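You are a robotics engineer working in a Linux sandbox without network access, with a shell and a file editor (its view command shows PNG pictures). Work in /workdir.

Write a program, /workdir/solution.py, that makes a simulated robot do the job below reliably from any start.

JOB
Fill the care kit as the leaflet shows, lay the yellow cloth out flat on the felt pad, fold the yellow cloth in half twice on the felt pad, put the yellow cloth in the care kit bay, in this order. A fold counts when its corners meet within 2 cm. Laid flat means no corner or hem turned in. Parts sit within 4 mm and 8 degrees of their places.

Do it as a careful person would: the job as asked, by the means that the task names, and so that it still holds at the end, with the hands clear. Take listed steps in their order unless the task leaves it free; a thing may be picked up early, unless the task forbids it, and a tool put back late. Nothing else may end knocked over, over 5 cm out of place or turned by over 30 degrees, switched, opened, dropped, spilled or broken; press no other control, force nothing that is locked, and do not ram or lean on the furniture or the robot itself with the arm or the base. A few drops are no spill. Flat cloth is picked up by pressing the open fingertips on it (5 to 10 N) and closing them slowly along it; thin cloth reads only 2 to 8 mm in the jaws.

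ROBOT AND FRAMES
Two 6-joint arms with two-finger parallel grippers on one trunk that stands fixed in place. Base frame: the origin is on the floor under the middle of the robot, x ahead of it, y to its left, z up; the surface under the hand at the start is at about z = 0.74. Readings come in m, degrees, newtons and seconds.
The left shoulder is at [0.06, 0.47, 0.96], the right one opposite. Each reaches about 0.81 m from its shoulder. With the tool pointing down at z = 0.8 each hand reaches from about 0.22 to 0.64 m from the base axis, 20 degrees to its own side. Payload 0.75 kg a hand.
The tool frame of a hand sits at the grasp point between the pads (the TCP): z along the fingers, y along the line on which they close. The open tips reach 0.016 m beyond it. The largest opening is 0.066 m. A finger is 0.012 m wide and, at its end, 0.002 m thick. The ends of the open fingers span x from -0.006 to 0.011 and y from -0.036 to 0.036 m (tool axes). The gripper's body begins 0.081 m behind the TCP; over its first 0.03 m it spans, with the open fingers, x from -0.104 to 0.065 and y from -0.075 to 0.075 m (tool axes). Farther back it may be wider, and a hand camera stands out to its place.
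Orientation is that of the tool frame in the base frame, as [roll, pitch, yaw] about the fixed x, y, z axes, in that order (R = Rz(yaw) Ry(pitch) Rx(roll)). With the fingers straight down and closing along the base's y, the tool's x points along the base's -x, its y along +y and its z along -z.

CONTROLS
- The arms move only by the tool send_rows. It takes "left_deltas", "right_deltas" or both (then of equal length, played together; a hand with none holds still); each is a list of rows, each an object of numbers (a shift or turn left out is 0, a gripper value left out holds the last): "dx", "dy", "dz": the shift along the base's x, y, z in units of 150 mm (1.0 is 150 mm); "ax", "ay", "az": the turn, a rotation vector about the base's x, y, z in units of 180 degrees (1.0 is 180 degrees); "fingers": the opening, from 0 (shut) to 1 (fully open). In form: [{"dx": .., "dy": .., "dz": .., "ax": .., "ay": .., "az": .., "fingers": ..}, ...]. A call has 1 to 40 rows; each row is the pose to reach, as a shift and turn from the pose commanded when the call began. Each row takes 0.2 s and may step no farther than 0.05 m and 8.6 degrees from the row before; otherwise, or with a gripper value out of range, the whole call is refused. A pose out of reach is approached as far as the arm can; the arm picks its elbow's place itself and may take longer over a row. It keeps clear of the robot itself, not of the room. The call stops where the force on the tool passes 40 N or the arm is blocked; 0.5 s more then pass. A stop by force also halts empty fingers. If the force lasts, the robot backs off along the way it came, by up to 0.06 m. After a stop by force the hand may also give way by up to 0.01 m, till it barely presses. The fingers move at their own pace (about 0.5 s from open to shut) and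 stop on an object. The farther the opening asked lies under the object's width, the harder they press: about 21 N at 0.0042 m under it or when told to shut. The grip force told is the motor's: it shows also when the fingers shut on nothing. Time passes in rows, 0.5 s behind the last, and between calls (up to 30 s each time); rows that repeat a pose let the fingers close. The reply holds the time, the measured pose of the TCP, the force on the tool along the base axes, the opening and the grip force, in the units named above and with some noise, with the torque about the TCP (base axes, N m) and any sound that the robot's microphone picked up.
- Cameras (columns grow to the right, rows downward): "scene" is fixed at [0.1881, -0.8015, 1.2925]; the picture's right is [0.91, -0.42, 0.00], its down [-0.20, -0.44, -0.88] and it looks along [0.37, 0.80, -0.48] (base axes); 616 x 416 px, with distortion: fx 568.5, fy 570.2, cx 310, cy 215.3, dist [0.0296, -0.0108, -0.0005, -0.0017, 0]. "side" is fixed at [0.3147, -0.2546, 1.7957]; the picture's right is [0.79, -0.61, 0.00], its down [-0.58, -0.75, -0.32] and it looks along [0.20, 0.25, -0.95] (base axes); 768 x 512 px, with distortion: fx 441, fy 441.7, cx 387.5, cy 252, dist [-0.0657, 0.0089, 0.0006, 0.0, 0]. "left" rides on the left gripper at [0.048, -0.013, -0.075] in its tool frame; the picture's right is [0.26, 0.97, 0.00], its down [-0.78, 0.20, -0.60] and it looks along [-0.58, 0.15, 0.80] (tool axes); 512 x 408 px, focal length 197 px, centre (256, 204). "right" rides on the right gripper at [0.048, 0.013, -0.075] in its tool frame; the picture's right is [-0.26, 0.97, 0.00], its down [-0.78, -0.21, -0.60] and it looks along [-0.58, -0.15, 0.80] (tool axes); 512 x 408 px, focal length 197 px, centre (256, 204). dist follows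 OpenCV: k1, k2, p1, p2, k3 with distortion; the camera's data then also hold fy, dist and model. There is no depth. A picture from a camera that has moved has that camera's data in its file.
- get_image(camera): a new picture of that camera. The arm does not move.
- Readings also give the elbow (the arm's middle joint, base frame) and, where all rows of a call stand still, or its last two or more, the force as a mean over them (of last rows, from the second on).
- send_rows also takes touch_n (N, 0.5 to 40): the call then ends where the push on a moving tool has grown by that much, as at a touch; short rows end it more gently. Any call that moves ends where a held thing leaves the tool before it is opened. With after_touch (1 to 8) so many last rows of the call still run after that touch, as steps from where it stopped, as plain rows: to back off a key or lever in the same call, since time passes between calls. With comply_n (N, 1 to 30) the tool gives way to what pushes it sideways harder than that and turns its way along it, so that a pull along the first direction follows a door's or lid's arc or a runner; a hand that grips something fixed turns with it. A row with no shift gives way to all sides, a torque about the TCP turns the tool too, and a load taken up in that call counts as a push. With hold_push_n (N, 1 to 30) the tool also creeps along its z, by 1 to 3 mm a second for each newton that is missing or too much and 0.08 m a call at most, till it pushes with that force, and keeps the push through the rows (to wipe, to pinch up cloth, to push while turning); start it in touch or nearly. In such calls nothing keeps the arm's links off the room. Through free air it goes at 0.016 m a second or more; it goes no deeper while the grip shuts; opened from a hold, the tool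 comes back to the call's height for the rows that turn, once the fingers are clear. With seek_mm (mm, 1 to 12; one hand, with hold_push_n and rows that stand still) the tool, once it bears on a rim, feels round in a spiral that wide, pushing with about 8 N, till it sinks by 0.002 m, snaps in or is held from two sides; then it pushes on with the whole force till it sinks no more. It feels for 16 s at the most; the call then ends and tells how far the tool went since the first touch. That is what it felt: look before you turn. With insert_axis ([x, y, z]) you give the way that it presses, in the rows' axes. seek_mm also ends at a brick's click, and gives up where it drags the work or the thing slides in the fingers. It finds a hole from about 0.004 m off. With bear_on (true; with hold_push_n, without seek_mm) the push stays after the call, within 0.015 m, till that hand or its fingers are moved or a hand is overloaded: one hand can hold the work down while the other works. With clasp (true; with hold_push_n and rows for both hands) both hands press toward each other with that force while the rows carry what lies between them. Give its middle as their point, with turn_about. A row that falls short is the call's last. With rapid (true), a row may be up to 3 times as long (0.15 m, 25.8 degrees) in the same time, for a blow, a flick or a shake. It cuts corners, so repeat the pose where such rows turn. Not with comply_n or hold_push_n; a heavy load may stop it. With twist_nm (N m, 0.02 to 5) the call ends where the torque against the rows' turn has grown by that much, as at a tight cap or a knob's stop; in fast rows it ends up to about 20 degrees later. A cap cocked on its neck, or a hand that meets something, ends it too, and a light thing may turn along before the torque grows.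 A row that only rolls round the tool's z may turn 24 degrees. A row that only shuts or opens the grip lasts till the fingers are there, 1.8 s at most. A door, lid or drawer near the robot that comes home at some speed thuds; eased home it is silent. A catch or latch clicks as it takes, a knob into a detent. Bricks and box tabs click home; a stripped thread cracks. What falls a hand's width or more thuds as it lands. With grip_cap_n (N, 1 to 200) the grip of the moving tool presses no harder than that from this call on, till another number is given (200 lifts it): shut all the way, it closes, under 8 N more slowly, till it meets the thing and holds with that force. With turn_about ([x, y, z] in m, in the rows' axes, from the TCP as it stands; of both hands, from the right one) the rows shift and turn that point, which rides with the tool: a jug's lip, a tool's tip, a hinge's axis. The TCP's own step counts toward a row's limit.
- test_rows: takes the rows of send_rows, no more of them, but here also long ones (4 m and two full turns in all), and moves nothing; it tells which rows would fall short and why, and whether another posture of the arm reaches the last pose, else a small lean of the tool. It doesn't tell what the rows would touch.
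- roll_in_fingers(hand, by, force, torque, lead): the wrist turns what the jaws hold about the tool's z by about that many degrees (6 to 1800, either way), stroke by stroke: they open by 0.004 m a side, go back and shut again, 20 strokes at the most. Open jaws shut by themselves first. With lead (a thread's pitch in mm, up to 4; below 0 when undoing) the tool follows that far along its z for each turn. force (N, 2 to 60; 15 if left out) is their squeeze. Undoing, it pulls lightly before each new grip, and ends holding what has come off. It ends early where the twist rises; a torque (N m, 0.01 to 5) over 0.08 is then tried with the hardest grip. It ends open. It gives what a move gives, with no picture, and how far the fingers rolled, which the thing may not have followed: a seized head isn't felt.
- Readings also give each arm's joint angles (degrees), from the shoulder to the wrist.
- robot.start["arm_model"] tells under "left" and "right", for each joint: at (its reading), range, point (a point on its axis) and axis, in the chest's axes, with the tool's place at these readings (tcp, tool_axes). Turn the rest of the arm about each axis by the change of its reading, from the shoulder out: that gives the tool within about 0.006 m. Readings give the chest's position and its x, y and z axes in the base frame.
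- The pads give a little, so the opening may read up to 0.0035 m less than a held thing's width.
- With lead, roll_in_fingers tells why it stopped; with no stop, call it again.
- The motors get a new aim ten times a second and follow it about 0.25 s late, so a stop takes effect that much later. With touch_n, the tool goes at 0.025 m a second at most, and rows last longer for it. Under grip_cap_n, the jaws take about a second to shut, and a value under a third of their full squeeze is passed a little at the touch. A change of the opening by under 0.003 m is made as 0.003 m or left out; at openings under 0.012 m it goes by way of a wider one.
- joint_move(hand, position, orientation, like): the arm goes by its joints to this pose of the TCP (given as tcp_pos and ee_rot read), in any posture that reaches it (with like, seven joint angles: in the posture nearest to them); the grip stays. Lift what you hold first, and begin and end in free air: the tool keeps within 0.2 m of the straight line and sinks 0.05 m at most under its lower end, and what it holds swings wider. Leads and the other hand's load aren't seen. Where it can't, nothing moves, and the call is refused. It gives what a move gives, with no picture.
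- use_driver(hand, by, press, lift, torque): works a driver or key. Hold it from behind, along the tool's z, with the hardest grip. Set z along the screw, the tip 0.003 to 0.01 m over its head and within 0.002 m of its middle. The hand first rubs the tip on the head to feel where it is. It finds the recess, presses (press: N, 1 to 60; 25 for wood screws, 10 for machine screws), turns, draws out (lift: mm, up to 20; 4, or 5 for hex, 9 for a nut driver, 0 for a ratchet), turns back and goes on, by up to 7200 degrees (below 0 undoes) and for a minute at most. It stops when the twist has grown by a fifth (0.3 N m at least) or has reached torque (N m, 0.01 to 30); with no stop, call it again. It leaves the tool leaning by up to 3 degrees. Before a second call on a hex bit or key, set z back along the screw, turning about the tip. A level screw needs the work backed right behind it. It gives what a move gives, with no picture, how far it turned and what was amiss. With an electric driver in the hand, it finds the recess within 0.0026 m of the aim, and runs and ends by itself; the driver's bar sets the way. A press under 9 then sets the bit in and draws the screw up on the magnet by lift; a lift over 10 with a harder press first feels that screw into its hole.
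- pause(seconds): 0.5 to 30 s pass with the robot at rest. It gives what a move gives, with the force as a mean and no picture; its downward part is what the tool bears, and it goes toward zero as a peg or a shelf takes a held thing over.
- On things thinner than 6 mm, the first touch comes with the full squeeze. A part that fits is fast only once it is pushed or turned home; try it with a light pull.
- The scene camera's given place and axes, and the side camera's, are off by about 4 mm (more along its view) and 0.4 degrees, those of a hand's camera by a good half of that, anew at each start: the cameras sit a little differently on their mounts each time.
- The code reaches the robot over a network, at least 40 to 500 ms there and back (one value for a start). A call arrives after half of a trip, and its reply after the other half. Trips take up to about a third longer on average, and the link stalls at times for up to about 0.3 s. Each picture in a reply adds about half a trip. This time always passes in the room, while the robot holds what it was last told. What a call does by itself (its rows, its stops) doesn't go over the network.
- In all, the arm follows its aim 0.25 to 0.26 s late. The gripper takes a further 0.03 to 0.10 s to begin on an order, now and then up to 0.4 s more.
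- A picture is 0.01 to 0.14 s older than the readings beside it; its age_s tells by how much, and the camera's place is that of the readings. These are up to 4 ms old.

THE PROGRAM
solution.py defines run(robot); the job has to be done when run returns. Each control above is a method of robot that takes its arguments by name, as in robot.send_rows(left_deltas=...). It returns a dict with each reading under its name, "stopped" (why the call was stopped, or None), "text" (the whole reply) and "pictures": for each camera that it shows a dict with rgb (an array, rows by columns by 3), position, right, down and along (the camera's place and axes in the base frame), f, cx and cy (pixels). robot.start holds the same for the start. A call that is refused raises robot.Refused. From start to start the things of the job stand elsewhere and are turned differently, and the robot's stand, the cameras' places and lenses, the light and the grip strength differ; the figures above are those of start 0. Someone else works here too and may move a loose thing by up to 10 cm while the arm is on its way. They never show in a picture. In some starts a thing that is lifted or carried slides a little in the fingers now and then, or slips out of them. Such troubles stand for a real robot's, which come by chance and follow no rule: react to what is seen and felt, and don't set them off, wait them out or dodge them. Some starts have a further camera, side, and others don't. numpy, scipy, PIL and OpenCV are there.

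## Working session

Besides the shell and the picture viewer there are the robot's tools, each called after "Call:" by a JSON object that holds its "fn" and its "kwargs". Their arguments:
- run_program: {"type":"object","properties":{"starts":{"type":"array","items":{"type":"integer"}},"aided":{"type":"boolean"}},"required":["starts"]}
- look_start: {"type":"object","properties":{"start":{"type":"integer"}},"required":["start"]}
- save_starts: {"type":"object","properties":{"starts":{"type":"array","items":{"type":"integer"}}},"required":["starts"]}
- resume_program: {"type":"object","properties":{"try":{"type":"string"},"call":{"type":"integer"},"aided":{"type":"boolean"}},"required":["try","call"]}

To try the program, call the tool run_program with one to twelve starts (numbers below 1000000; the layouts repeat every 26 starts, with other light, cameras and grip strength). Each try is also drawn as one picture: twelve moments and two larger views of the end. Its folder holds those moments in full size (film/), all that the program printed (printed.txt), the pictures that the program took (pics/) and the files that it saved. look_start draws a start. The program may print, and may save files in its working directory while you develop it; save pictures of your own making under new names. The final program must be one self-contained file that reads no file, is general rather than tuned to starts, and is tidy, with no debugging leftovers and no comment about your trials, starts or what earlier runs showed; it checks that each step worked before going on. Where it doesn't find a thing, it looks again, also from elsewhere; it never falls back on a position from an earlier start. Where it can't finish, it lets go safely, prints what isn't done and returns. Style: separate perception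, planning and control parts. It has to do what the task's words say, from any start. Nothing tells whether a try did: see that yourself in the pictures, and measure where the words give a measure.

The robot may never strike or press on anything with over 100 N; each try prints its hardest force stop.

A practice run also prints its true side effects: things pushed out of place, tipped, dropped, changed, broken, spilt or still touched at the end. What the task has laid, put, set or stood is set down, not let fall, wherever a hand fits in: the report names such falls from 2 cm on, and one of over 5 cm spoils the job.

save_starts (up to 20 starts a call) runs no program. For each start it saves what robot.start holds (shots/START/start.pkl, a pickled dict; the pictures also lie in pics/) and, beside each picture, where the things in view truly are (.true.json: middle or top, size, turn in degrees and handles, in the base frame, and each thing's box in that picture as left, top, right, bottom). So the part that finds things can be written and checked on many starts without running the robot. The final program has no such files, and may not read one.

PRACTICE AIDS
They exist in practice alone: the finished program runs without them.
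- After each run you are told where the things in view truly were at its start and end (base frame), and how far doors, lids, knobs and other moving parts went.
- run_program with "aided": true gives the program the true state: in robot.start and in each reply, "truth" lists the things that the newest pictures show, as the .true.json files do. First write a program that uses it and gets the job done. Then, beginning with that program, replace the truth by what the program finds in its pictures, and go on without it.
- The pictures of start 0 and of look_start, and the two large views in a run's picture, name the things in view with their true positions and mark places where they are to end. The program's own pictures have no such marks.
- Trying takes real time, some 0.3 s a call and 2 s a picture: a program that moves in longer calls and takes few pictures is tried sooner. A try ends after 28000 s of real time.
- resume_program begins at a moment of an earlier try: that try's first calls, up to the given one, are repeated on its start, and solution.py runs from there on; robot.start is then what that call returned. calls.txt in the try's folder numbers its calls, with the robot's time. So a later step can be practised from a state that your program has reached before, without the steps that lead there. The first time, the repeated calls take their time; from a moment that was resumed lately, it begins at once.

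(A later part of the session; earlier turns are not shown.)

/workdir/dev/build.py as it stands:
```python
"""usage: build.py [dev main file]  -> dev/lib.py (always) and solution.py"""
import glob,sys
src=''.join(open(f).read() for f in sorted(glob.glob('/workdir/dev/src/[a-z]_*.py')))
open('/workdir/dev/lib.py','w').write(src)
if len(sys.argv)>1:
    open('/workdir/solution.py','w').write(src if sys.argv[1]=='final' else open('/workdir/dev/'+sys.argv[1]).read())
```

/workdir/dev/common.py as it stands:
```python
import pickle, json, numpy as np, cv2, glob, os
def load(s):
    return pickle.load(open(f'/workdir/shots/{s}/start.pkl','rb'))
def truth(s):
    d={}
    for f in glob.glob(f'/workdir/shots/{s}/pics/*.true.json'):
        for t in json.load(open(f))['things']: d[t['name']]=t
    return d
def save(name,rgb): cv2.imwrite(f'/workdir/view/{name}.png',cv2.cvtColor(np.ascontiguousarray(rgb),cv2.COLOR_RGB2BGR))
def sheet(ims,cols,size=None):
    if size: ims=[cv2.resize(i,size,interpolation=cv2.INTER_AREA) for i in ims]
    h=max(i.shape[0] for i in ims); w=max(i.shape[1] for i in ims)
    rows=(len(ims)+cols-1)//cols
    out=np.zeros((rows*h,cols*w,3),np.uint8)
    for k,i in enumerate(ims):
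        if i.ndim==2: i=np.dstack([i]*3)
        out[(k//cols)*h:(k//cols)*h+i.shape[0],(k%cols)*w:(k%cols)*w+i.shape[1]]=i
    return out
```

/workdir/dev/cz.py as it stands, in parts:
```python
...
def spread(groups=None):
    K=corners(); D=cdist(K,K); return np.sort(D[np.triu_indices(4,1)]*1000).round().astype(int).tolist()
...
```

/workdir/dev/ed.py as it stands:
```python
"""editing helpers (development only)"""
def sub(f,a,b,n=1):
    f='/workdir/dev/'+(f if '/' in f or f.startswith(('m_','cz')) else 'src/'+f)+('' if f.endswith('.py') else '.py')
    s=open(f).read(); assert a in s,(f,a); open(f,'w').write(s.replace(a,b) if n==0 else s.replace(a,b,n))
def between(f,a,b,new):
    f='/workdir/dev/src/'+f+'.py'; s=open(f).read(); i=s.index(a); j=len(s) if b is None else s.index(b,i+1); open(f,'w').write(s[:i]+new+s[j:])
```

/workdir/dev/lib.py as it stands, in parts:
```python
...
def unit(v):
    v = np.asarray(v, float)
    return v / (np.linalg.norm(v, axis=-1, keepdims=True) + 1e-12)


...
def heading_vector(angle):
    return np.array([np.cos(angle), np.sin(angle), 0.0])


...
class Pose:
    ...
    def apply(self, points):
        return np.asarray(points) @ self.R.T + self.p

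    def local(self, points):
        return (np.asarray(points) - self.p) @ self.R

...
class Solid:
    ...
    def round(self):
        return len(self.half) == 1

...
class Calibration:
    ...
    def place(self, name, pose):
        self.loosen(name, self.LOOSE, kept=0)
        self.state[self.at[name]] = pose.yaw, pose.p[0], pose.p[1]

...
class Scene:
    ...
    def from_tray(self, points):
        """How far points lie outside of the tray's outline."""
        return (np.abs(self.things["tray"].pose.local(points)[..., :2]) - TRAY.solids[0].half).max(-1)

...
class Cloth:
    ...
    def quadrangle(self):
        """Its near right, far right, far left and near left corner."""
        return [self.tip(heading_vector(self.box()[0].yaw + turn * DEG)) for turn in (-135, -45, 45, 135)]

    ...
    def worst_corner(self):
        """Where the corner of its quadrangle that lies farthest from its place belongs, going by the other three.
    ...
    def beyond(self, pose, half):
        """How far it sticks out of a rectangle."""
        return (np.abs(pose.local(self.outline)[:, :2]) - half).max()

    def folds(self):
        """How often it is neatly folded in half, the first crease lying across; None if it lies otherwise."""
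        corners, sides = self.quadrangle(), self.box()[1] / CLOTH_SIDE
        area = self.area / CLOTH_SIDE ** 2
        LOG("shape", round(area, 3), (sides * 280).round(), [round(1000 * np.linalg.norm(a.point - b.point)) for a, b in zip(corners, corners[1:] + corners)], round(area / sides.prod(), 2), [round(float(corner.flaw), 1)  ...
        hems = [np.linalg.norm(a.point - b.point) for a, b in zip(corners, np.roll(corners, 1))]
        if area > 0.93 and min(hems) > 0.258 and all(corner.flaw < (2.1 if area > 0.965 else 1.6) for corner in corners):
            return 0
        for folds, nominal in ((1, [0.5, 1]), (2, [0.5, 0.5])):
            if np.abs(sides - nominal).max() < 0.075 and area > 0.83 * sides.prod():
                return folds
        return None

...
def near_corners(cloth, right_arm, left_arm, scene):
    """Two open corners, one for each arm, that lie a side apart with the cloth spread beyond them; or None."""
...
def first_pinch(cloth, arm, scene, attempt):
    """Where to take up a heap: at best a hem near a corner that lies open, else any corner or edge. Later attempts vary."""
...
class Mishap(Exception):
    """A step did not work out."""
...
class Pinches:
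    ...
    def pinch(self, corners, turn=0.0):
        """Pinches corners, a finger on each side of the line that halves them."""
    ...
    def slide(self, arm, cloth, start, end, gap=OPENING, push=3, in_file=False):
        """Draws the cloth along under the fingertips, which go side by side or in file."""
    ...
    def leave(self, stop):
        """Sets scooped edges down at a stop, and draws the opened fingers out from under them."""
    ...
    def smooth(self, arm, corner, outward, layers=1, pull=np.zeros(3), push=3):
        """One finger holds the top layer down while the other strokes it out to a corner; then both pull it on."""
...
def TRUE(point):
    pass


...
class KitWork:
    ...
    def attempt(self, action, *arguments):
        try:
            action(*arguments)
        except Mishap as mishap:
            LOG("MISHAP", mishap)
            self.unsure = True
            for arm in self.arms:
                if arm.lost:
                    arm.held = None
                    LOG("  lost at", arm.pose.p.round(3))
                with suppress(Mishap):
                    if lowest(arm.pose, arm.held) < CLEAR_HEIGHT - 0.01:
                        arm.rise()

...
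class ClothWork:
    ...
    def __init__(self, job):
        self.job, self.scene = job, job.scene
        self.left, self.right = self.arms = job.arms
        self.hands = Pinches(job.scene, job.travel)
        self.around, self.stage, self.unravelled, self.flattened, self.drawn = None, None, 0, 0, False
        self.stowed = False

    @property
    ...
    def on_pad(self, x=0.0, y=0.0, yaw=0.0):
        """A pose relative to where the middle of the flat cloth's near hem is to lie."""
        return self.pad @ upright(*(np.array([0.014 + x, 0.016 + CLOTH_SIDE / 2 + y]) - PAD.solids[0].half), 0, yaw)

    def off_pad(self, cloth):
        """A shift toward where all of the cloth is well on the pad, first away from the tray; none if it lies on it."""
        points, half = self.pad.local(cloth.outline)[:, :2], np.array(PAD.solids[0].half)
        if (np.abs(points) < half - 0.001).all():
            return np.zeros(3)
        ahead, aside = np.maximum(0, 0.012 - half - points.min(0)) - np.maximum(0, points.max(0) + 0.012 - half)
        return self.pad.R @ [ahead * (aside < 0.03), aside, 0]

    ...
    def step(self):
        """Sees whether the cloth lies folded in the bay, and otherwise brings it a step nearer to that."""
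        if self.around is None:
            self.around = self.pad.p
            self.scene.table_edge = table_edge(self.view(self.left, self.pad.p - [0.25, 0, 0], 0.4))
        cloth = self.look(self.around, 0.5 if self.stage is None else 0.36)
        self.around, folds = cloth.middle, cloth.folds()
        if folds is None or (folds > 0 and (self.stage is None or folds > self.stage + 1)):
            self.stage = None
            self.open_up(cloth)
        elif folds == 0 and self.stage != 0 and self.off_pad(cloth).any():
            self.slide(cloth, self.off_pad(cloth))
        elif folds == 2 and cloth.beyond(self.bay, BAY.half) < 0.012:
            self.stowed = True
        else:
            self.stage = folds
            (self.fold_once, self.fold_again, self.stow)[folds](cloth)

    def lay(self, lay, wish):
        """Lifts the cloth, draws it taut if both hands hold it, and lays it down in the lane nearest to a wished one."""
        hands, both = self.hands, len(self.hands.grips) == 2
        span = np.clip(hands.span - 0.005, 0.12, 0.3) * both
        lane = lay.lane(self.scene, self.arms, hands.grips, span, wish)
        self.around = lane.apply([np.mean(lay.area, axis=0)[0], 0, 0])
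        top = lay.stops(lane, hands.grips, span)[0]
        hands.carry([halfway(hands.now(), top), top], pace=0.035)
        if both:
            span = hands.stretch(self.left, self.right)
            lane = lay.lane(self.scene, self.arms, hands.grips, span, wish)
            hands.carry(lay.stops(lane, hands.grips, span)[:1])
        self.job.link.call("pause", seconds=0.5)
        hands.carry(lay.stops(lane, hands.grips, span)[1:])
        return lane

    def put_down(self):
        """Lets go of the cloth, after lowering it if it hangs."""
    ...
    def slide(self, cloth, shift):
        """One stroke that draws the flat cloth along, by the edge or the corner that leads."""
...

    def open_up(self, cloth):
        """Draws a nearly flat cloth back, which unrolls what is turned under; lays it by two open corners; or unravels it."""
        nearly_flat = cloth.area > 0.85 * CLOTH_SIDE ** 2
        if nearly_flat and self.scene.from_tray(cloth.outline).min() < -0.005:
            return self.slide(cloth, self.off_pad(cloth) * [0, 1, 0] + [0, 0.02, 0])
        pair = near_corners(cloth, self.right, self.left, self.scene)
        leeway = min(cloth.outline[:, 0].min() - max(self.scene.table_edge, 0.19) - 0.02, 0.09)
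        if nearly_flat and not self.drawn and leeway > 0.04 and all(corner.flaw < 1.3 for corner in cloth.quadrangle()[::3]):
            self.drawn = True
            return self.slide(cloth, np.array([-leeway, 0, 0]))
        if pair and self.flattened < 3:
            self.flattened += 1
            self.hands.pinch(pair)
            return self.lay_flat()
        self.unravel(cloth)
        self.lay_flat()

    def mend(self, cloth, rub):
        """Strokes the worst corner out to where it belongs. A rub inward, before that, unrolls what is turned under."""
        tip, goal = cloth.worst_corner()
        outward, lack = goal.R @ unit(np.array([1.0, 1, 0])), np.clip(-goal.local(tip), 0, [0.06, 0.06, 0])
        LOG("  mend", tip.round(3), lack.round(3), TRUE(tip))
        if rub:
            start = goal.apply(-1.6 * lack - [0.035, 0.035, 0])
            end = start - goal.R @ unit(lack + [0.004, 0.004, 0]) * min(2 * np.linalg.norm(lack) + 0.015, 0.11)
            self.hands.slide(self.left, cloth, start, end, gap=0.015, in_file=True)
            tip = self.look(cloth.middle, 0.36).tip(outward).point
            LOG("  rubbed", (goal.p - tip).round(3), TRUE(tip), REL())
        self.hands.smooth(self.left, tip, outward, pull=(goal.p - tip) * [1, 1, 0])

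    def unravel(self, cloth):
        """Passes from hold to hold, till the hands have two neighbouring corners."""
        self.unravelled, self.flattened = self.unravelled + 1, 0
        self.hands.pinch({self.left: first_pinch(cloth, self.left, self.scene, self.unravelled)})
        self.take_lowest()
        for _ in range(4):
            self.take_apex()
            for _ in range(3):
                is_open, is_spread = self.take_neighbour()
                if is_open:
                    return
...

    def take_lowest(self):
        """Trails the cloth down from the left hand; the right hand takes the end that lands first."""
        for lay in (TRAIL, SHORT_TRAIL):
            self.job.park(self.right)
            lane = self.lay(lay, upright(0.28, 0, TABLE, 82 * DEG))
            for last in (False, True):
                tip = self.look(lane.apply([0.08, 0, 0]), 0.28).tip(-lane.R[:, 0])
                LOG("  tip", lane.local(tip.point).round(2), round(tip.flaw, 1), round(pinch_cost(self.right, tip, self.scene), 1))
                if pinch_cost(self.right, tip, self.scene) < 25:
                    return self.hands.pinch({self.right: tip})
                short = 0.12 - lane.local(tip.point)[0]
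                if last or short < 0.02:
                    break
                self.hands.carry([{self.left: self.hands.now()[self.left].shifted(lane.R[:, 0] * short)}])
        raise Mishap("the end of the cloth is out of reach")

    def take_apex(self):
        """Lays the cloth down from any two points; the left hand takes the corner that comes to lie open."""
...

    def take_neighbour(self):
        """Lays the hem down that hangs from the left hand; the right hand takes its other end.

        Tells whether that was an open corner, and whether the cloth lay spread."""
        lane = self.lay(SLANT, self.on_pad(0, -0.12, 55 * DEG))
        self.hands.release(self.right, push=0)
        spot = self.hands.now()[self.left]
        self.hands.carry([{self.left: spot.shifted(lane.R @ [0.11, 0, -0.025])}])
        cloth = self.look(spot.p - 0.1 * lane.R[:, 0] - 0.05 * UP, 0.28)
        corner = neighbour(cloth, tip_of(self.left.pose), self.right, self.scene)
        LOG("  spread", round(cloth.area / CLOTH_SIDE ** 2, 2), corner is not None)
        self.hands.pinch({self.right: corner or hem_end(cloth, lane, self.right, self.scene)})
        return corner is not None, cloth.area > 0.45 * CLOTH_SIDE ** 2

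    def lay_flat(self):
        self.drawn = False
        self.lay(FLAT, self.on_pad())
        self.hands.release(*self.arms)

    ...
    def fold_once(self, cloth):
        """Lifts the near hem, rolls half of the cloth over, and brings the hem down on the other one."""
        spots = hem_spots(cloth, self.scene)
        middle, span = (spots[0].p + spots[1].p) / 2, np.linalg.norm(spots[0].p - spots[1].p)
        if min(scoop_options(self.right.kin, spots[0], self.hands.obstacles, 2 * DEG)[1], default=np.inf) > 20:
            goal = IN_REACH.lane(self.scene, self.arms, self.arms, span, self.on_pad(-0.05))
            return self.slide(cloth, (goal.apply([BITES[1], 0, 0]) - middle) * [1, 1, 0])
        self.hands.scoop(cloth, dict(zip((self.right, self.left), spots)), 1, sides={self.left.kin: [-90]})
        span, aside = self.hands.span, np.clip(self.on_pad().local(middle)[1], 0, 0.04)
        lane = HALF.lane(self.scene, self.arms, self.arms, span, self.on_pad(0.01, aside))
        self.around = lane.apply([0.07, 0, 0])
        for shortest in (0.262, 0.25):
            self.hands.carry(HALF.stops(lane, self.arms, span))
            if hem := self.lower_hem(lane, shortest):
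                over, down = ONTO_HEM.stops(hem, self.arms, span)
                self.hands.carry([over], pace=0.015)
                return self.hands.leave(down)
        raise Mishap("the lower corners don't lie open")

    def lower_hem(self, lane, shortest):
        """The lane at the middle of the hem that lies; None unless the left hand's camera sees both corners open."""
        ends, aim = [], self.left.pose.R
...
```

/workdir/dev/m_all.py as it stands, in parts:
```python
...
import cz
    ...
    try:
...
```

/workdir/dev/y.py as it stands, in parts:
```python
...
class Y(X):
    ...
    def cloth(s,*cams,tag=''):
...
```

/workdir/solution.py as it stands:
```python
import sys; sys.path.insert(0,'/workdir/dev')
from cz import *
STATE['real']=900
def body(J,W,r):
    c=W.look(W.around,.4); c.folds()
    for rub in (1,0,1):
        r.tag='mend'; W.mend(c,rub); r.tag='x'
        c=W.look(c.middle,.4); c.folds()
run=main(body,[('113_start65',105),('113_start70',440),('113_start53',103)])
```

```bash
cd /workdir/runs; grep "^shape 0.[2-5]" 11[3-9]_*/log.txt 12[0-9]_*/log.txt 13[0-2]_*/log.txt | grep -v "inf" | awk -F'[][]' '{split($2,a," "); if (a[1]+0<165 || a[2]+0<165) print}' | sed -E 's/\/log.txt:shape//; s/\[\[-?[0-9]+, -?[0-9]+\], [^(]*\(/(/' | cut -c1-230 | uniq -w 32 | tail -48
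```

```text
113_start54 0.2 [114. 190.] [87, 183, 70, 134] 0.72 [1.2, 1.8, 0.8, 2.3] (0.2, [[0, 0, 0], [55, -70, 0], [-25, -19, 25], [107, 103, 4]], [40, 89, 98, 149, 181, 181])
113_start56 0.203 [116. 192.] [87, 184, 69, 137] 0.72 [1.0, 1.8, 0.9, 2.5] (0.2, [[0, 0, 0], [55, -70, 0], [-25, -19, 25], [107, 103, 4]], [40, 89, 98, 149, 181, 181])
113_start57 0.204 [116. 190.] [85, 134, 109, 134] 0.72 [1.3, 2.0, 2.1, 2.4] (0.2, [[0, 0, 0], [55, -70, 0], [-25, -19, 25], [107, 103, 4]], [40, 89, 98, 149, 181, 181])
113_start57 0.461 [145. 279.] [135, 262, 131, 279] 0.89 [0.4, 0.6, 1.5, 0.8] (0.44, [[0, 0, 0], [-4, 2, 5], [2, 264, 2], [10, 273, 5]], [7, 12, 262, 264, 271, 273])
113_start57 0.246 [146. 147.] [145, 131, 120, 144] 0.9 [0.7, 0.8, 0.9, 0.4] (0.24, [[0, 0, 0], [-3, 15, 2], [-5, 6, -7], [7, 11, -5]], [10, 13, 13, 13, 14, 15])
113_start57 0.247 [146. 146.] [144, 132, 123, 144] 0.91 [0.7, 0.5, 1.1, 0.3] (0.25, [[0, 0, 0], [-1, 16, 0], [-1, 9, -9], [11, 13, -7]], [11, 13, 13, 14, 16, 18])
113_start57 0.247 [149. 145.] [137, 133, 118, 139] 0.9 [1.0, 0.7, 1.2, 1.1] (0.24, [[0, 0, 0], [4, 18, 1], [7, 16, -9], [20, 19, -5]], [11, 14, 17, 18, 20, 28])
113_start57 0.248 [149. 146.] [137, 132, 118, 139] 0.89 [1.1, 0.8, 1.2, 1.1] (0.24, [[0, 0, 0], [5, 18, 0], [8, 16, -10], [21, 19, -6]], [11, 14, 17, 19, 20, 29])
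113_start58 0.206 [117. 190.] [86, 137, 108, 134] 0.73 [1.1, 2.0, 2.2, 2.5] (0.2, [[0, 0, 0], [55, -70, 0], [-25, -19, 25], [107, 103, 4]], [40, 89, 98, 149, 181, 181])
113_start58 0.501 [143. 289.] [140, 288, 131, 276] 0.95 [0.6, 0.6, 1.1, 0.6] (0.49, [[0, 0, 0], [-4, 11, -1], [-23, 264, 3], [-18, 272, 3]], [9, 12, 254, 261, 265, 273])
113_start60 0.204 [115. 190.] [88, 184, 72, 134] 0.73 [1.3, 1.7, 0.9, 2.3] (0.2, [[0, 0, 0], [55, -70, 0], [-25, -19, 25], [107, 103, 4]], [40, 89, 98, 149, 181, 181])
113_start62 0.202 [114. 191.] [85, 138, 105, 136] 0.73 [0.9, 2.1, 1.8, 2.4] (0.2, [[0, 0, 0], [55, -70, 0], [-25, -19, 25], [107, 103, 4]], [40, 89, 98, 149, 181, 181])
113_start65 0.209 [118. 191.] [87, 137, 109, 136] 0.73 [1.1, 2.0, 2.3, 2.4] (0.2, [[0, 0, 0], [55, -70, 0], [-25, -19, 25], [107, 103, 4]], [40, 89, 98, 149, 181, 181])
113_start65 0.513 [146. 290.] [141, 293, 135, 281] 0.95 [0.6, 0.7, 0.7, 1.2] (0.51, [[0, 0, 0], [-11, 275, 0], [-18, 260, 6], [8, 7, 17]], [18, 20, 255, 261, 269, 275])
113_start65 0.516 [146. 291.] [134, 293, 121, 283] 0.95 [0.5, 0.4, 0.7, 2.6] (0.5, [[0, 0, 0], [-10, 276, 0], [-23, 259, 6], [-4, -3, 3]], [6, 22, 260, 263, 276, 279])
113_start65 0.333 [161. 223.] [171, 133, 125, 229] 0.73 [0.8, 1.6, 0.6, 0.7] (0.33, [[0, 0, 0], [39, 176, -4], [20, 156, 1], [41, 191, 4]], [17, 28, 41, 157, 180, 195])
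113_start68 0.205 [115. 192.] [86, 186, 72, 136] 0.73 [1.2, 2.0, 0.4, 2.4] (0.2, [[0, 0, 0], [55, -70, 0], [-25, -19, 25], [107, 103, 4]], [40, 89, 98, 149, 181, 181])
113_start70 0.201 [114. 190.] [87, 185, 73, 133] 0.72 [1.3, 1.7, 0.6, 2.4] (0.2, [[0, 0, 0], [55, -70, 0], [-25, -19, 25], [107, 103, 4]], [40, 89, 98, 149, 181, 181])
113_start73 0.204 [115. 190.] [88, 187, 72, 136] 0.73 [1.1, 1.8, 0.8, 2.4] (0.2, [[0, 0, 0], [55, -70, 0], [-25, -19, 25], [107, 103, 4]], [40, 89, 98, 149, 181, 181])
113_start73 0.447 [137. 289.] [98, 288, 92, 278] 0.88 [0.5, 2.2, 0.9, 0.9] (0.44, [[0, 0, 0], [11, 27, -8], [3, -247, -8], [39, -248, -6]], [30, 36, 247, 251, 274, 276])
114_start65 0.513 [146. 291.] [140, 293, 135, 281] 0.94 [0.6, 0.6, 0.8, 1.1] (0.51, [[0, 0, 0], [-11, 275, 0], [-18, 260, 6], [8, 7, 17]], [18, 20, 255, 261, 269, 275])
114_start65 0.35 [157. 249.] [182, 137, 113, 225] 0.7 [1.0, 2.4, 0.5, 1.2] (0.34, [[0, 0, 0], [41, 201, -3], [27, 187, 4], [56, 210, 13]], [21, 24, 38, 189, 205, 218])
115_start65 0.512 [146. 291.] [141, 294, 135, 281] 0.94 [0.6, 0.7, 0.8, 1.3] (0.51, [[0, 0, 0], [-11, 275, 0], [-18, 260, 6], [8, 7, 17]], [18, 20, 255, 261, 269, 275])
115_start65 0.342 [163. 229.] [139, 144, 174, 192] 0.72 [1.0, 0.7, 1.4, 0.4] (0.33, [[0, 0, 0], [-34, 186, 5], [8, 0, 13], [1, 1, 3]], [3, 12, 15, 188, 189, 191])
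120_start65 0.514 [146. 291.] [141, 294, 136, 281] 0.94 [0.6, 0.6, 0.8, 1.1] (0.51, [[0, 0, 0], [-11, 275, 0], [-18, 260, 6], [8, 7, 17]], [18, 20, 255, 261, 269, 275])
120_start65 0.335 [159. 224.] [140, 140, 151, 212] 0.73 [1.8, 0.6, 1.8, 0.9] (0.32, [[0, 0, 0], [-35, 172, 1], [8, -6, 12], [3, 8, 5]], [10, 16, 16, 168, 176, 183])
121_start65 0.513 [147. 293.] [141, 296, 136, 280] 0.94 [0.5, 0.6, 0.9, 1.3] (0.51, [[0, 0, 0], [-11, 275, 0], [-18, 260, 6], [8, 7, 17]], [18, 20, 255, 261, 269, 275])
122_start65 0.511 [146. 293.] [139, 296, 136, 280] 0.94 [0.5, 0.5, 0.9, 1.2] (0.51, [[0, 0, 0], [-11, 275, 0], [-18, 260, 6], [8, 7, 17]], [18, 20, 255, 261, 269, 275])
122_start65 0.328 [148. 205.] [133, 206, 123, 170] 0.85 [0.8, 0.5, 0.8, 1.0] (0.34, [[0, 0, 0], [-13, 149, 2], [-23, 171, 5], [4, 1, 9]], [10, 24, 149, 150, 172, 173])
123_start65 0.515 [147. 295.] [140, 298, 137, 280] 0.93 [0.5, 0.6, 0.9, 1.2] (0.51, [[0, 0, 0], [-11, 275, 0], [-18, 260, 6], [8, 7, 17]], [18, 20, 255, 261, 269, 275])
123_start65 0.262 [147. 147.] [142, 138, 144, 141] 0.95 [0.5, 0.6, 0.9, 0.6] (0.25, [[0, 0, 0], [6, 81, 10], [4, 4, 13], [2, 1, 4]], [5, 10, 14, 77, 80, 82])
124_start65 0.512 [146. 293.] [139, 296, 136, 280] 0.94 [0.6, 0.4, 0.8, 1.2] (0.51, [[0, 0, 0], [-11, 275, 0], [-18, 260, 6], [8, 7, 17]], [18, 20, 255, 261, 269, 275])
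125_start65 0.513 [146. 293.] [141, 296, 136, 280] 0.94 [0.5, 0.6, 0.8, 1.2] (0.51, [[0, 0, 0], [-11, 275, 0], [-18, 260, 6], [8, 7, 17]], [18, 20, 255, 261, 269, 275])
126_start65 0.515 [147. 295.] [141, 298, 137, 280] 0.93 [0.5, 0.6, 1.0, 1.2] (0.51, [[0, 0, 0], [-11, 275, 0], [-18, 260, 6], [8, 7, 17]], [18, 20, 255, 261, 269, 275])
126_start65 0.265 [147. 146.] [141, 143, 148, 145] 0.97 [0.8, 1.2, 0.6, 0.5] (0.26, [[0, 0, 0], [9, 24, 31], [-6, 2, 10], [-1, -1, 1]], [2, 11, 12, 34, 40, 40])
127_start65 0.512 [146. 293.] [139, 296, 136, 280] 0.94 [0.6, 0.4, 1.0, 1.3] (0.51, [[0, 0, 0], [-11, 275, 0], [-18, 260, 6], [8, 7, 17]], [18, 20, 255, 261, 269, 275])
128_start65 0.514 [147. 295.] [141, 298, 137, 280] 0.93 [0.6, 0.7, 1.0, 1.2] (0.51, [[0, 0, 0], [-11, 275, 0], [-18, 260, 6], [8, 7, 17]], [18, 20, 255, 261, 269, 275])
128_start65 0.29 [168. 157.] [126, 157, 147, 140] 0.86 [0.9, 0.4, 0.9, 0.6] (0.29, [[0, 0, 0], [-26, -4, 19], [-28, -5, 0], [-2, -3, 2]], [4, 19, 26, 28, 29, 32])
128_start65 0.286 [163. 160.] [135, 159, 143, 142] 0.86 [0.3, 0.5, 0.9, 0.3] (0.29, [[0, 0, 0], [-24, -4, 17], [-29, -9, 0], [-2, -3, 1]], [4, 18, 27, 28, 30, 30])
129_start65 0.513 [147. 293.] [141, 296, 136, 280] 0.94 [0.5, 0.6, 0.9, 1.2] (0.51, [[0, 0, 0], [-11, 275, 0], [-18, 260, 6], [8, 7, 17]], [18, 20, 255, 261, 269, 275])
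129_start65 0.258 [147. 144.] [142, 137, 149, 140] 0.95 [0.4, 1.0, 0.8, 0.5] (0.25, [[0, 0, 0], [0, 16, 27], [-3, 6, 11], [0, 1, 2]], [2, 11, 13, 19, 29, 31])
130_start65 0.513 [147. 293.] [140, 296, 136, 280] 0.94 [0.5, 0.6, 0.9, 1.3] (0.51, [[0, 0, 0], [-11, 275, 0], [-18, 260, 6], [8, 7, 17]], [18, 20, 255, 261, 269, 275])
130_start65 0.266 [146. 147.] [134, 145, 146, 144] 0.97 [0.4, 1.2, 0.6, 0.5] (0.26, [[0, 0, 0], [14, 37, 39], [-4, 1, 10], [1, -1, 2]], [2, 10, 11, 50, 55, 56])
131_start65 0.512 [146. 294.] [139, 296, 136, 280] 0.93 [0.5, 0.5, 0.9, 1.2] (0.51, [[0, 0, 0], [-11, 275, 0], [-18, 260, 6], [8, 7, 17]], [18, 20, 255, 261, 269, 275])
131_start65 0.26 [147. 145.] [142, 139, 146, 141] 0.96 [0.4, 0.7, 0.6, 0.6] (0.26, [[0, 0, 0], [-8, 35, 24], [-4, 3, 9], [2, 2, 3]], [4, 9, 10, 36, 40, 43])
131_start65 0.263 [150. 144.] [139, 138, 146, 142] 0.96 [1.3, 0.5, 0.5, 0.6] (0.26, [[0, 0, 0], [-10, 19, 14], [-2, 2, 7], [1, 2, 2]], [3, 6, 8, 20, 24, 26])
132_start65 0.513 [146. 293.] [141, 296, 136, 280] 0.94 [0.6, 0.6, 0.9, 1.2] (0.51, [[0, 0, 0], [-11, 275, 0], [-18, 260, 6], [8, 7, 17]], [18, 20, 255, 261, 269, 275])
132_start65 0.267 [151. 148.] [135, 144, 151, 147] 0.94 [1.2, 0.7, 0.8, 0.5] (0.27, [[0, 0, 0], [9, -11, 18], [4, -18, 3], [-1, -2, 1]], [2, 17, 17, 19, 22, 23])
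```

```bash
cd /workdir/dev; cat > e.py <<'EOF'
from ed import *
sub('g_cloth','''        self.around, self.stage, self.unravelled, self.flattened, self.drawn = None, None, 0, 0, False
        self.stowed = False
''','''        self.around, self.stage, self.stowed = None, None, False
        self.unravelled = 0     # how often it has been begun with from a heap
        self.effort = 0         # the steps and mishaps since it last came a stage farther
        self.mends = None       # its areas before the mends since it was laid out; nought before a rub
''')
sub('g_cloth',"0.016 + CLOTH_SIDE / 2 + y","0.026 + CLOTH_SIDE / 2 + y")
sub('g_cloth','''                LOG("MISHAP", mishap)
                self.put_down()''','''                LOG("MISHAP", mishap)
                self.effort += 2
                self.put_down()''')
between('g_cloth',"        self.around, folds = cloth.middle, cloth.folds()","    def lay(self",'''        self.around, folds = cloth.middle, cloth.folds()
        self.effort += 1
        if folds and (self.stage is None or folds > self.stage + 1):
            folds = None
        if folds == 2 and cloth.beyond(self.bay, BAY.half) < 0.012:
            self.stowed = True
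        elif folds is None or self.effort > 16:
            self.stage = None
            self.open_up(cloth)
        elif folds == 0 and self.stage != 0 and self.off_pad(cloth).any():
            self.slide(cloth, self.off_pad(cloth))
        elif folds == 0 and self.stage != 0 and not cloth.is_flat(0.955, 0.263, 1.3) and len(self.mends or []) < 3:
            self.mend(cloth)
        else:
            self.stage, self.effort = folds, self.effort * (folds == self.stage)
            (self.fold_once, self.fold_again, self.stow)[folds](cloth)

''')
between('g_cloth',"    def open_up(self, cloth):","    def take_lowest(",'''    def open_up(self, cloth):
        """Mends a cloth that lies nearly flat; else lays it out, by two open corners or after unravelling it."""
        if self.mends is not None and len(self.mends) < 7 and self.effort <= 16 and cloth.area > (0.7 if self.mends else 0.82) * CLOTH_SIDE ** 2:
            return self.mend(cloth)
        pair = near_corners(cloth, self.right, self.left, self.scene)
        if pair and self.effort < 12:
            self.effort += 3
            self.hands.pinch(pair)
        else:
            self.unravel(cloth)
        self.lay_flat()

    def mend(self, cloth):
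        """Strokes the worst corner out and pulls it into place. Where that hasn't helped, a rub inward unrolls what is turned under."""
        tip, goal = cloth.worst_corner()
        if self.scene.from_tray(goal.p) < 0.025 or self.scene.from_tray(cloth.outline).min() < -0.005:
            return self.slide(cloth, self.pad.R @ [0, 0.04, 0])
        lack = np.clip(-goal.local(tip), 0, [0.06, 0.06, 0])
        rub = self.mends and cloth.area < self.mends[-1] + 0.012 * CLOTH_SIDE ** 2 and lack.max() > 0.018
        self.mends = (self.mends or []) + [cloth.area * (not rub)]
        LOG("  mend", bool(rub), tip.round(3), lack.round(3), TRUE(tip))
        if rub:
            start = goal.apply(-1.6 * lack - [0.035, 0.035, 0])
            end = start - goal.R @ unit(lack + [0.004, 0.004, 0]) * min(2 * np.linalg.norm(lack) + 0.015, 0.11)
            self.hands.slide(self.left, cloth, start, end, gap=0.015, in_file=True)
        else:
            self.hands.smooth(self.left, tip, heading_vector(goal.yaw + np.pi / 4), pull=(goal.p - tip) * [1.3, 1.3, 0])

    def unravel(self, cloth):
        """Passes from hold to hold, till the hands have two neighbouring corners."""
        self.unravelled, self.effort, self.mends = self.unravelled + 1, 0, None
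        self.hands.pinch({self.left: first_pinch(cloth, self.left, self.scene, self.unravelled)})
        self.take_lowest()
        for _ in range(4):
            self.take_apex()
            if self.take_neighbour():
                return
        raise Mishap("no two neighbouring corners are found")

''')
sub('g_cloth','''        Tells whether that was an open corner, and whether the cloth lay spread."""''','''        Tells whether that was an open corner."""''')
sub('g_cloth',"        return corner is not None, cloth.area > 0.45 * CLOTH_SIDE ** 2\n","        return corner is not None\n")
sub('g_cloth','''        self.drawn = False
        self.lay(FLAT''','''        self.mends = []
        self.lay(FLAT''')
sub('g_cloth','''                return self.hands.leave(down)
        raise''','''                self.hands.leave(down)
                for side in (1, -1):
                    self.hands.smooth(self.left, hem.apply([0, side * CLOTH_SIDE / 2, 0]), hem.R @ unit(np.array([-1.0, side, 0])), 2)
                return
        raise''')
between('c_sight','        hems = [np.linalg.norm(a.point - b.point) for a, b in zip(corners, np.roll(corners, 1))]','        for folds, nominal','''        if self.is_flat(0.93, 0.258, 1.6) or self.is_flat(0.965, 0.258, 2.1):
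            return 0
''')
sub('c_sight','''    def folds(self):''','''    def is_flat(self, share, hem, flaw):
        """Whether it covers a share of its full area, with no hem shorter and no corner more flawed than given."""
        corners = self.quadrangle()
        return self.area > share * CLOTH_SIDE ** 2 and all(
            corner.flaw < flaw and np.linalg.norm(corner.point - last.point) > hem for corner, last in zip(corners, np.roll(corners, 1)))

    def folds(self):''')
EOF
PYTHONPATH=. python e.py; cd ../runs; for d in 113_* 10[5-9]_* 11[0-2]_*; do [ -f $d/log.txt ] && echo $d $(grep -o "spread.*\|take_apex\|lay_flat\|^shape 0.[6-9][0-9]*\|take_lowest" $d/log.txt | tr '\n' ' ' | sed 's/take_//g; s/spread //g; s/shape //g' | cut -c1-230); done
```

```text
113_start52 lowest apex 0.65 True lay_flat 0.89 0.906 lay_flat 0.931 0.932 lay_flat 0.931 0.932 lay_flat
113_start53 lowest apex 0.37 True lay_flat 0.949 0.951 lay_flat 0.961 0.96 lowest apex 0.7 True lay_flat 0.963 0.961 0.968 0.971 lowest
113_start54 lowest apex 0.64 True lay_flat 0.955 0.86 lowest apex 0.35 False apex
113_start56 lowest apex 0.62 False 0.46 True lay_flat 0.719 lowest apex 0.54 True lay_flat 0.946 0.948 lay_flat 0.928 0.782 lowest apex 0.6 True lay_flat 0.874 0.887 lay_flat
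113_start57 lowest apex 0.66 False 0.5 True lay_flat 0.737 lowest apex 0.51 True lay_flat 0.962 0.968 lay_flat 0.97 0.977 lay_flat 0.965 0.975 0.979 0.983
113_start58 lowest apex 0.74 False 0.65 True lay_flat 0.785 lowest apex 0.56 True lay_flat 0.974 0.967 lowest apex 0.67 True lay_flat 0.946 0.958 lay_flat 0.969 0.948
113_start60 lowest apex 0.6 False 0.62 True lay_flat 0.721 lowest apex 0.68 True lay_flat 0.927 0.956 0.958 0.971 0.969 0.966 0.965 0.965 0.964 0.964 0.965 0.965 0.965 0.966 0.967 0.966 0.967 0.967 0.967 0.966 0.965
113_start62 lowest apex 0.66 False 0.72 True lay_flat 0.699 lowest apex 0.68 False 0.6 True lay_flat 0.644 lowest apex 0.63 True lay_flat 0.863 0.869 lay_flat
113_start65 lowest apex 0.54 True lay_flat 0.912 0.971 0.971 0.996 lowest apex 0.58 True lay_flat 0.959 0.967 0.973 0.988 0.981 0.979 0.977 0.978 0.975 lay_flat 0.962 0.971 0.973 0.988 0.985 lay_flat
113_start68 lowest apex 0.73 True lay_flat 0.959 0.983 0.977 0.976 0.975 0.974 0.975 0.974 0.976 0.975 0.975 0.975 0.975 0.975 0.976 0.975 0.975 0.975 0.975 0.975 0.976 0.975 0.976 0.975 0.975 0.975 0.975 0.976 0.975 0.976 0.975 0.974 0.975 0
113_start70 lowest apex 0.67 True lay_flat 0.885 0.881 lay_flat 0.891 0.888 lay_flat 0.893 0.894 lay_flat
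113_start73 lowest apex 0.64 True lay_flat 0.969 0.977 0.974 0.981 lowest apex
105_start0 0.988 lay_flat 0.903 0.921 lay_flat 0.921
106_start0 lowest apex lay_flat 0.927 0.951 lay_flat
107_start0
108_start0
109_start0
110_start0
111_start28
111_start29
111_start32
111_start34
111_start35
111_start36
111_start39
111_start47
111_start48
111_start49
112_start41
112_start44
```

```bash
cd /workdir/dev; for s in 56 57 58 60 62; do grep -B8 "spread.*False" ../runs/113_start$s/log.txt | grep "take_neighbour" ; ls ../runs/113_start$s/show_* | sed 's/.*show_0*//; s/.png//' | tr '\n' ' ' | cut -c1-120; echo; done; cat shows.py
```

```text
[71] t=130 take_neighbour
29 41 63 83 103 134 147 166 187 211 222 253 264 277 299 320 344 354 

[73] t=126 take_neighbour
29 41 65 85 104 127 140 160 180 202 212 242 252 281 292 302 314 356 372 386 416 430 460 

[72] t=133 take_neighbour
29 41 63 83 101 123 137 157 176 200 210 254 271 284 306 326 349 359 391 401 

[315] t=463 take_neighbour
271 283 306 328 347 371 384 404 429 452 463 475 485 494 505 516 527 538 549 560 571 582 593 604 615 626 637 648 659 670 

[73] t=146 take_neighbour
[175] t=371 take_neighbour
29 42 65 86 106 130 144 167 187 207 230 243 265 285 309 320 

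"""shows.py run_start[:from-to],... cols [size]"""
import glob,cv2,sys
from common import save,sheet
ims=[]; size=int(sys.argv[3]) if len(sys.argv)>3 else 200
for a in sys.argv[1].split(','):
    run,_,rng=a.partition(':'); lo,hi=map(int,rng.split('-')) if rng else (0,9999)
    for f in sorted(glob.glob(f"/workdir/runs/{run.replace('_','_start')}/show_*.png")):
        if lo<=int(f[-8:-4])<=hi:
            im=cv2.resize(cv2.imread(f)[...,::-1].copy(),(size,size),interpolation=cv2.INTER_AREA); cv2.putText(im,run,(2,size-4),0,.45,(255,255,255),1); ims.append(im)
print(len(ims)); save('a',sheet(ims,int(sys.argv[2])))
```

```bash
cd /workdir/dev; PYTHONPATH=.:$PYTHONPATH python shows.py 113_56:60-90,113_57:60-90,113_58:60-90,113_60:300-330,113_62:60-90,113_62:160-190,113_68:60-90,113_73:300-400 4 320
```

```text
14
```

View /workdir/view/a.png

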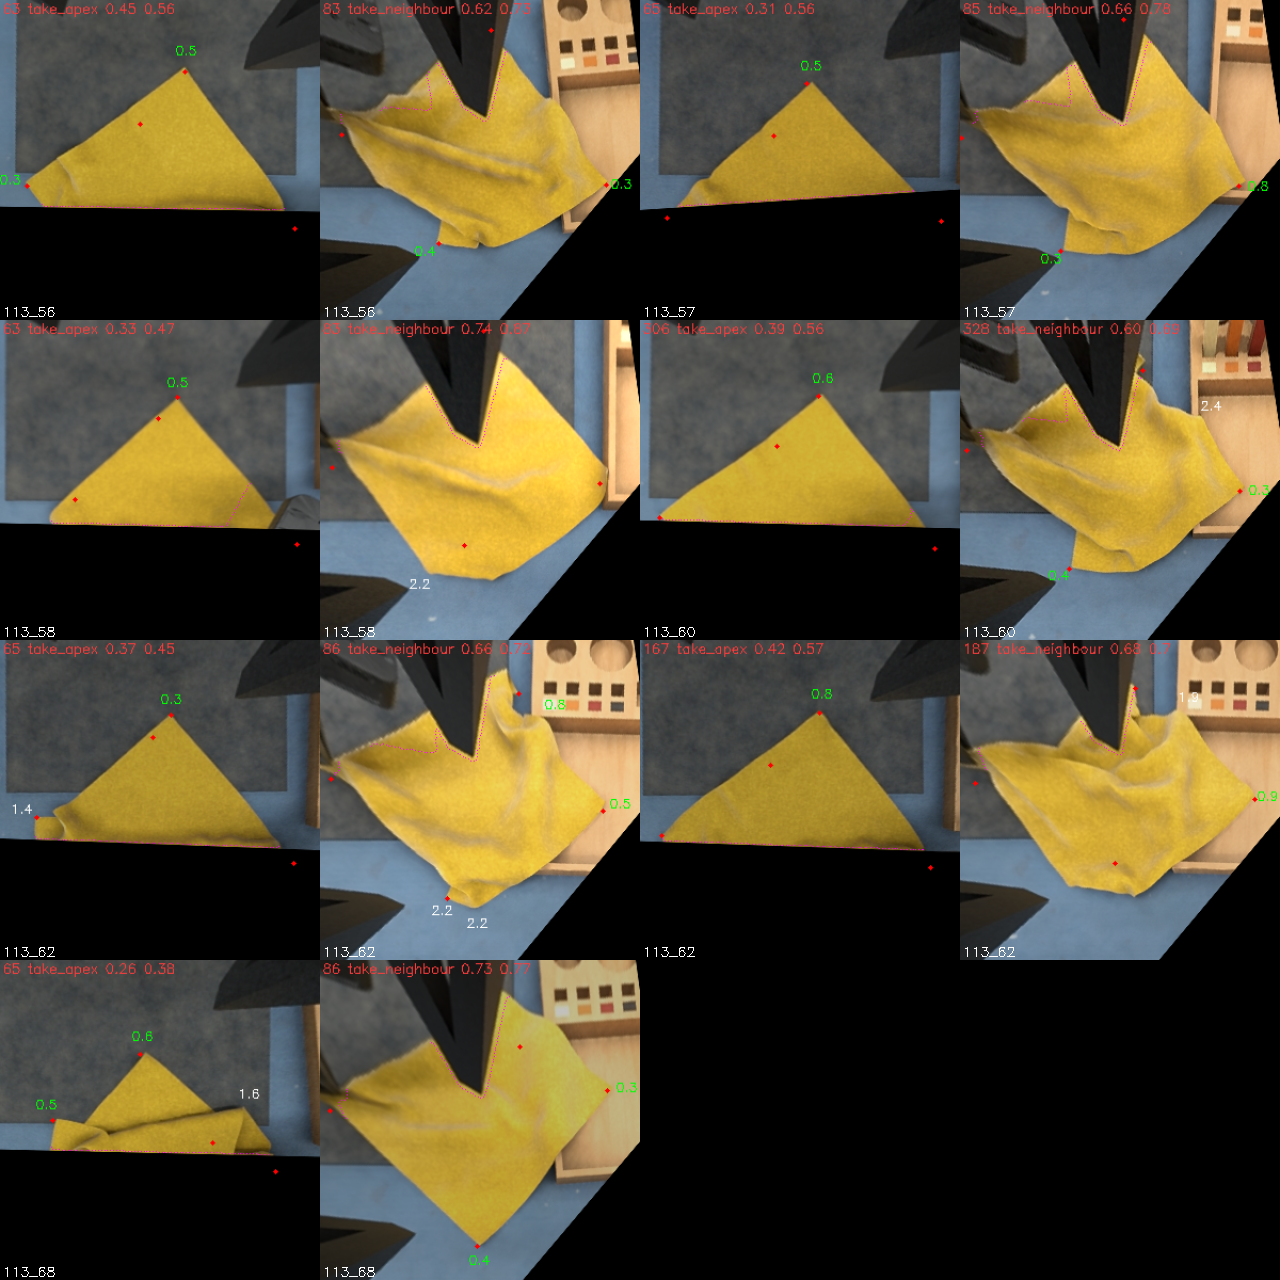

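```bash
cd /workdir/dev; sed -i "s/^STATE\['real'\]=.*/STATE['real']=1500; STATE['grace']=300/; s/^FULL=.*/FULL=(78,80,85,92)/" m_all.py; python build.py m_all.py; python names.py lib.py
```

```text
unused: ['__matmul__']
unknown attrs: ['Refused', 'get_image', 'start']
```

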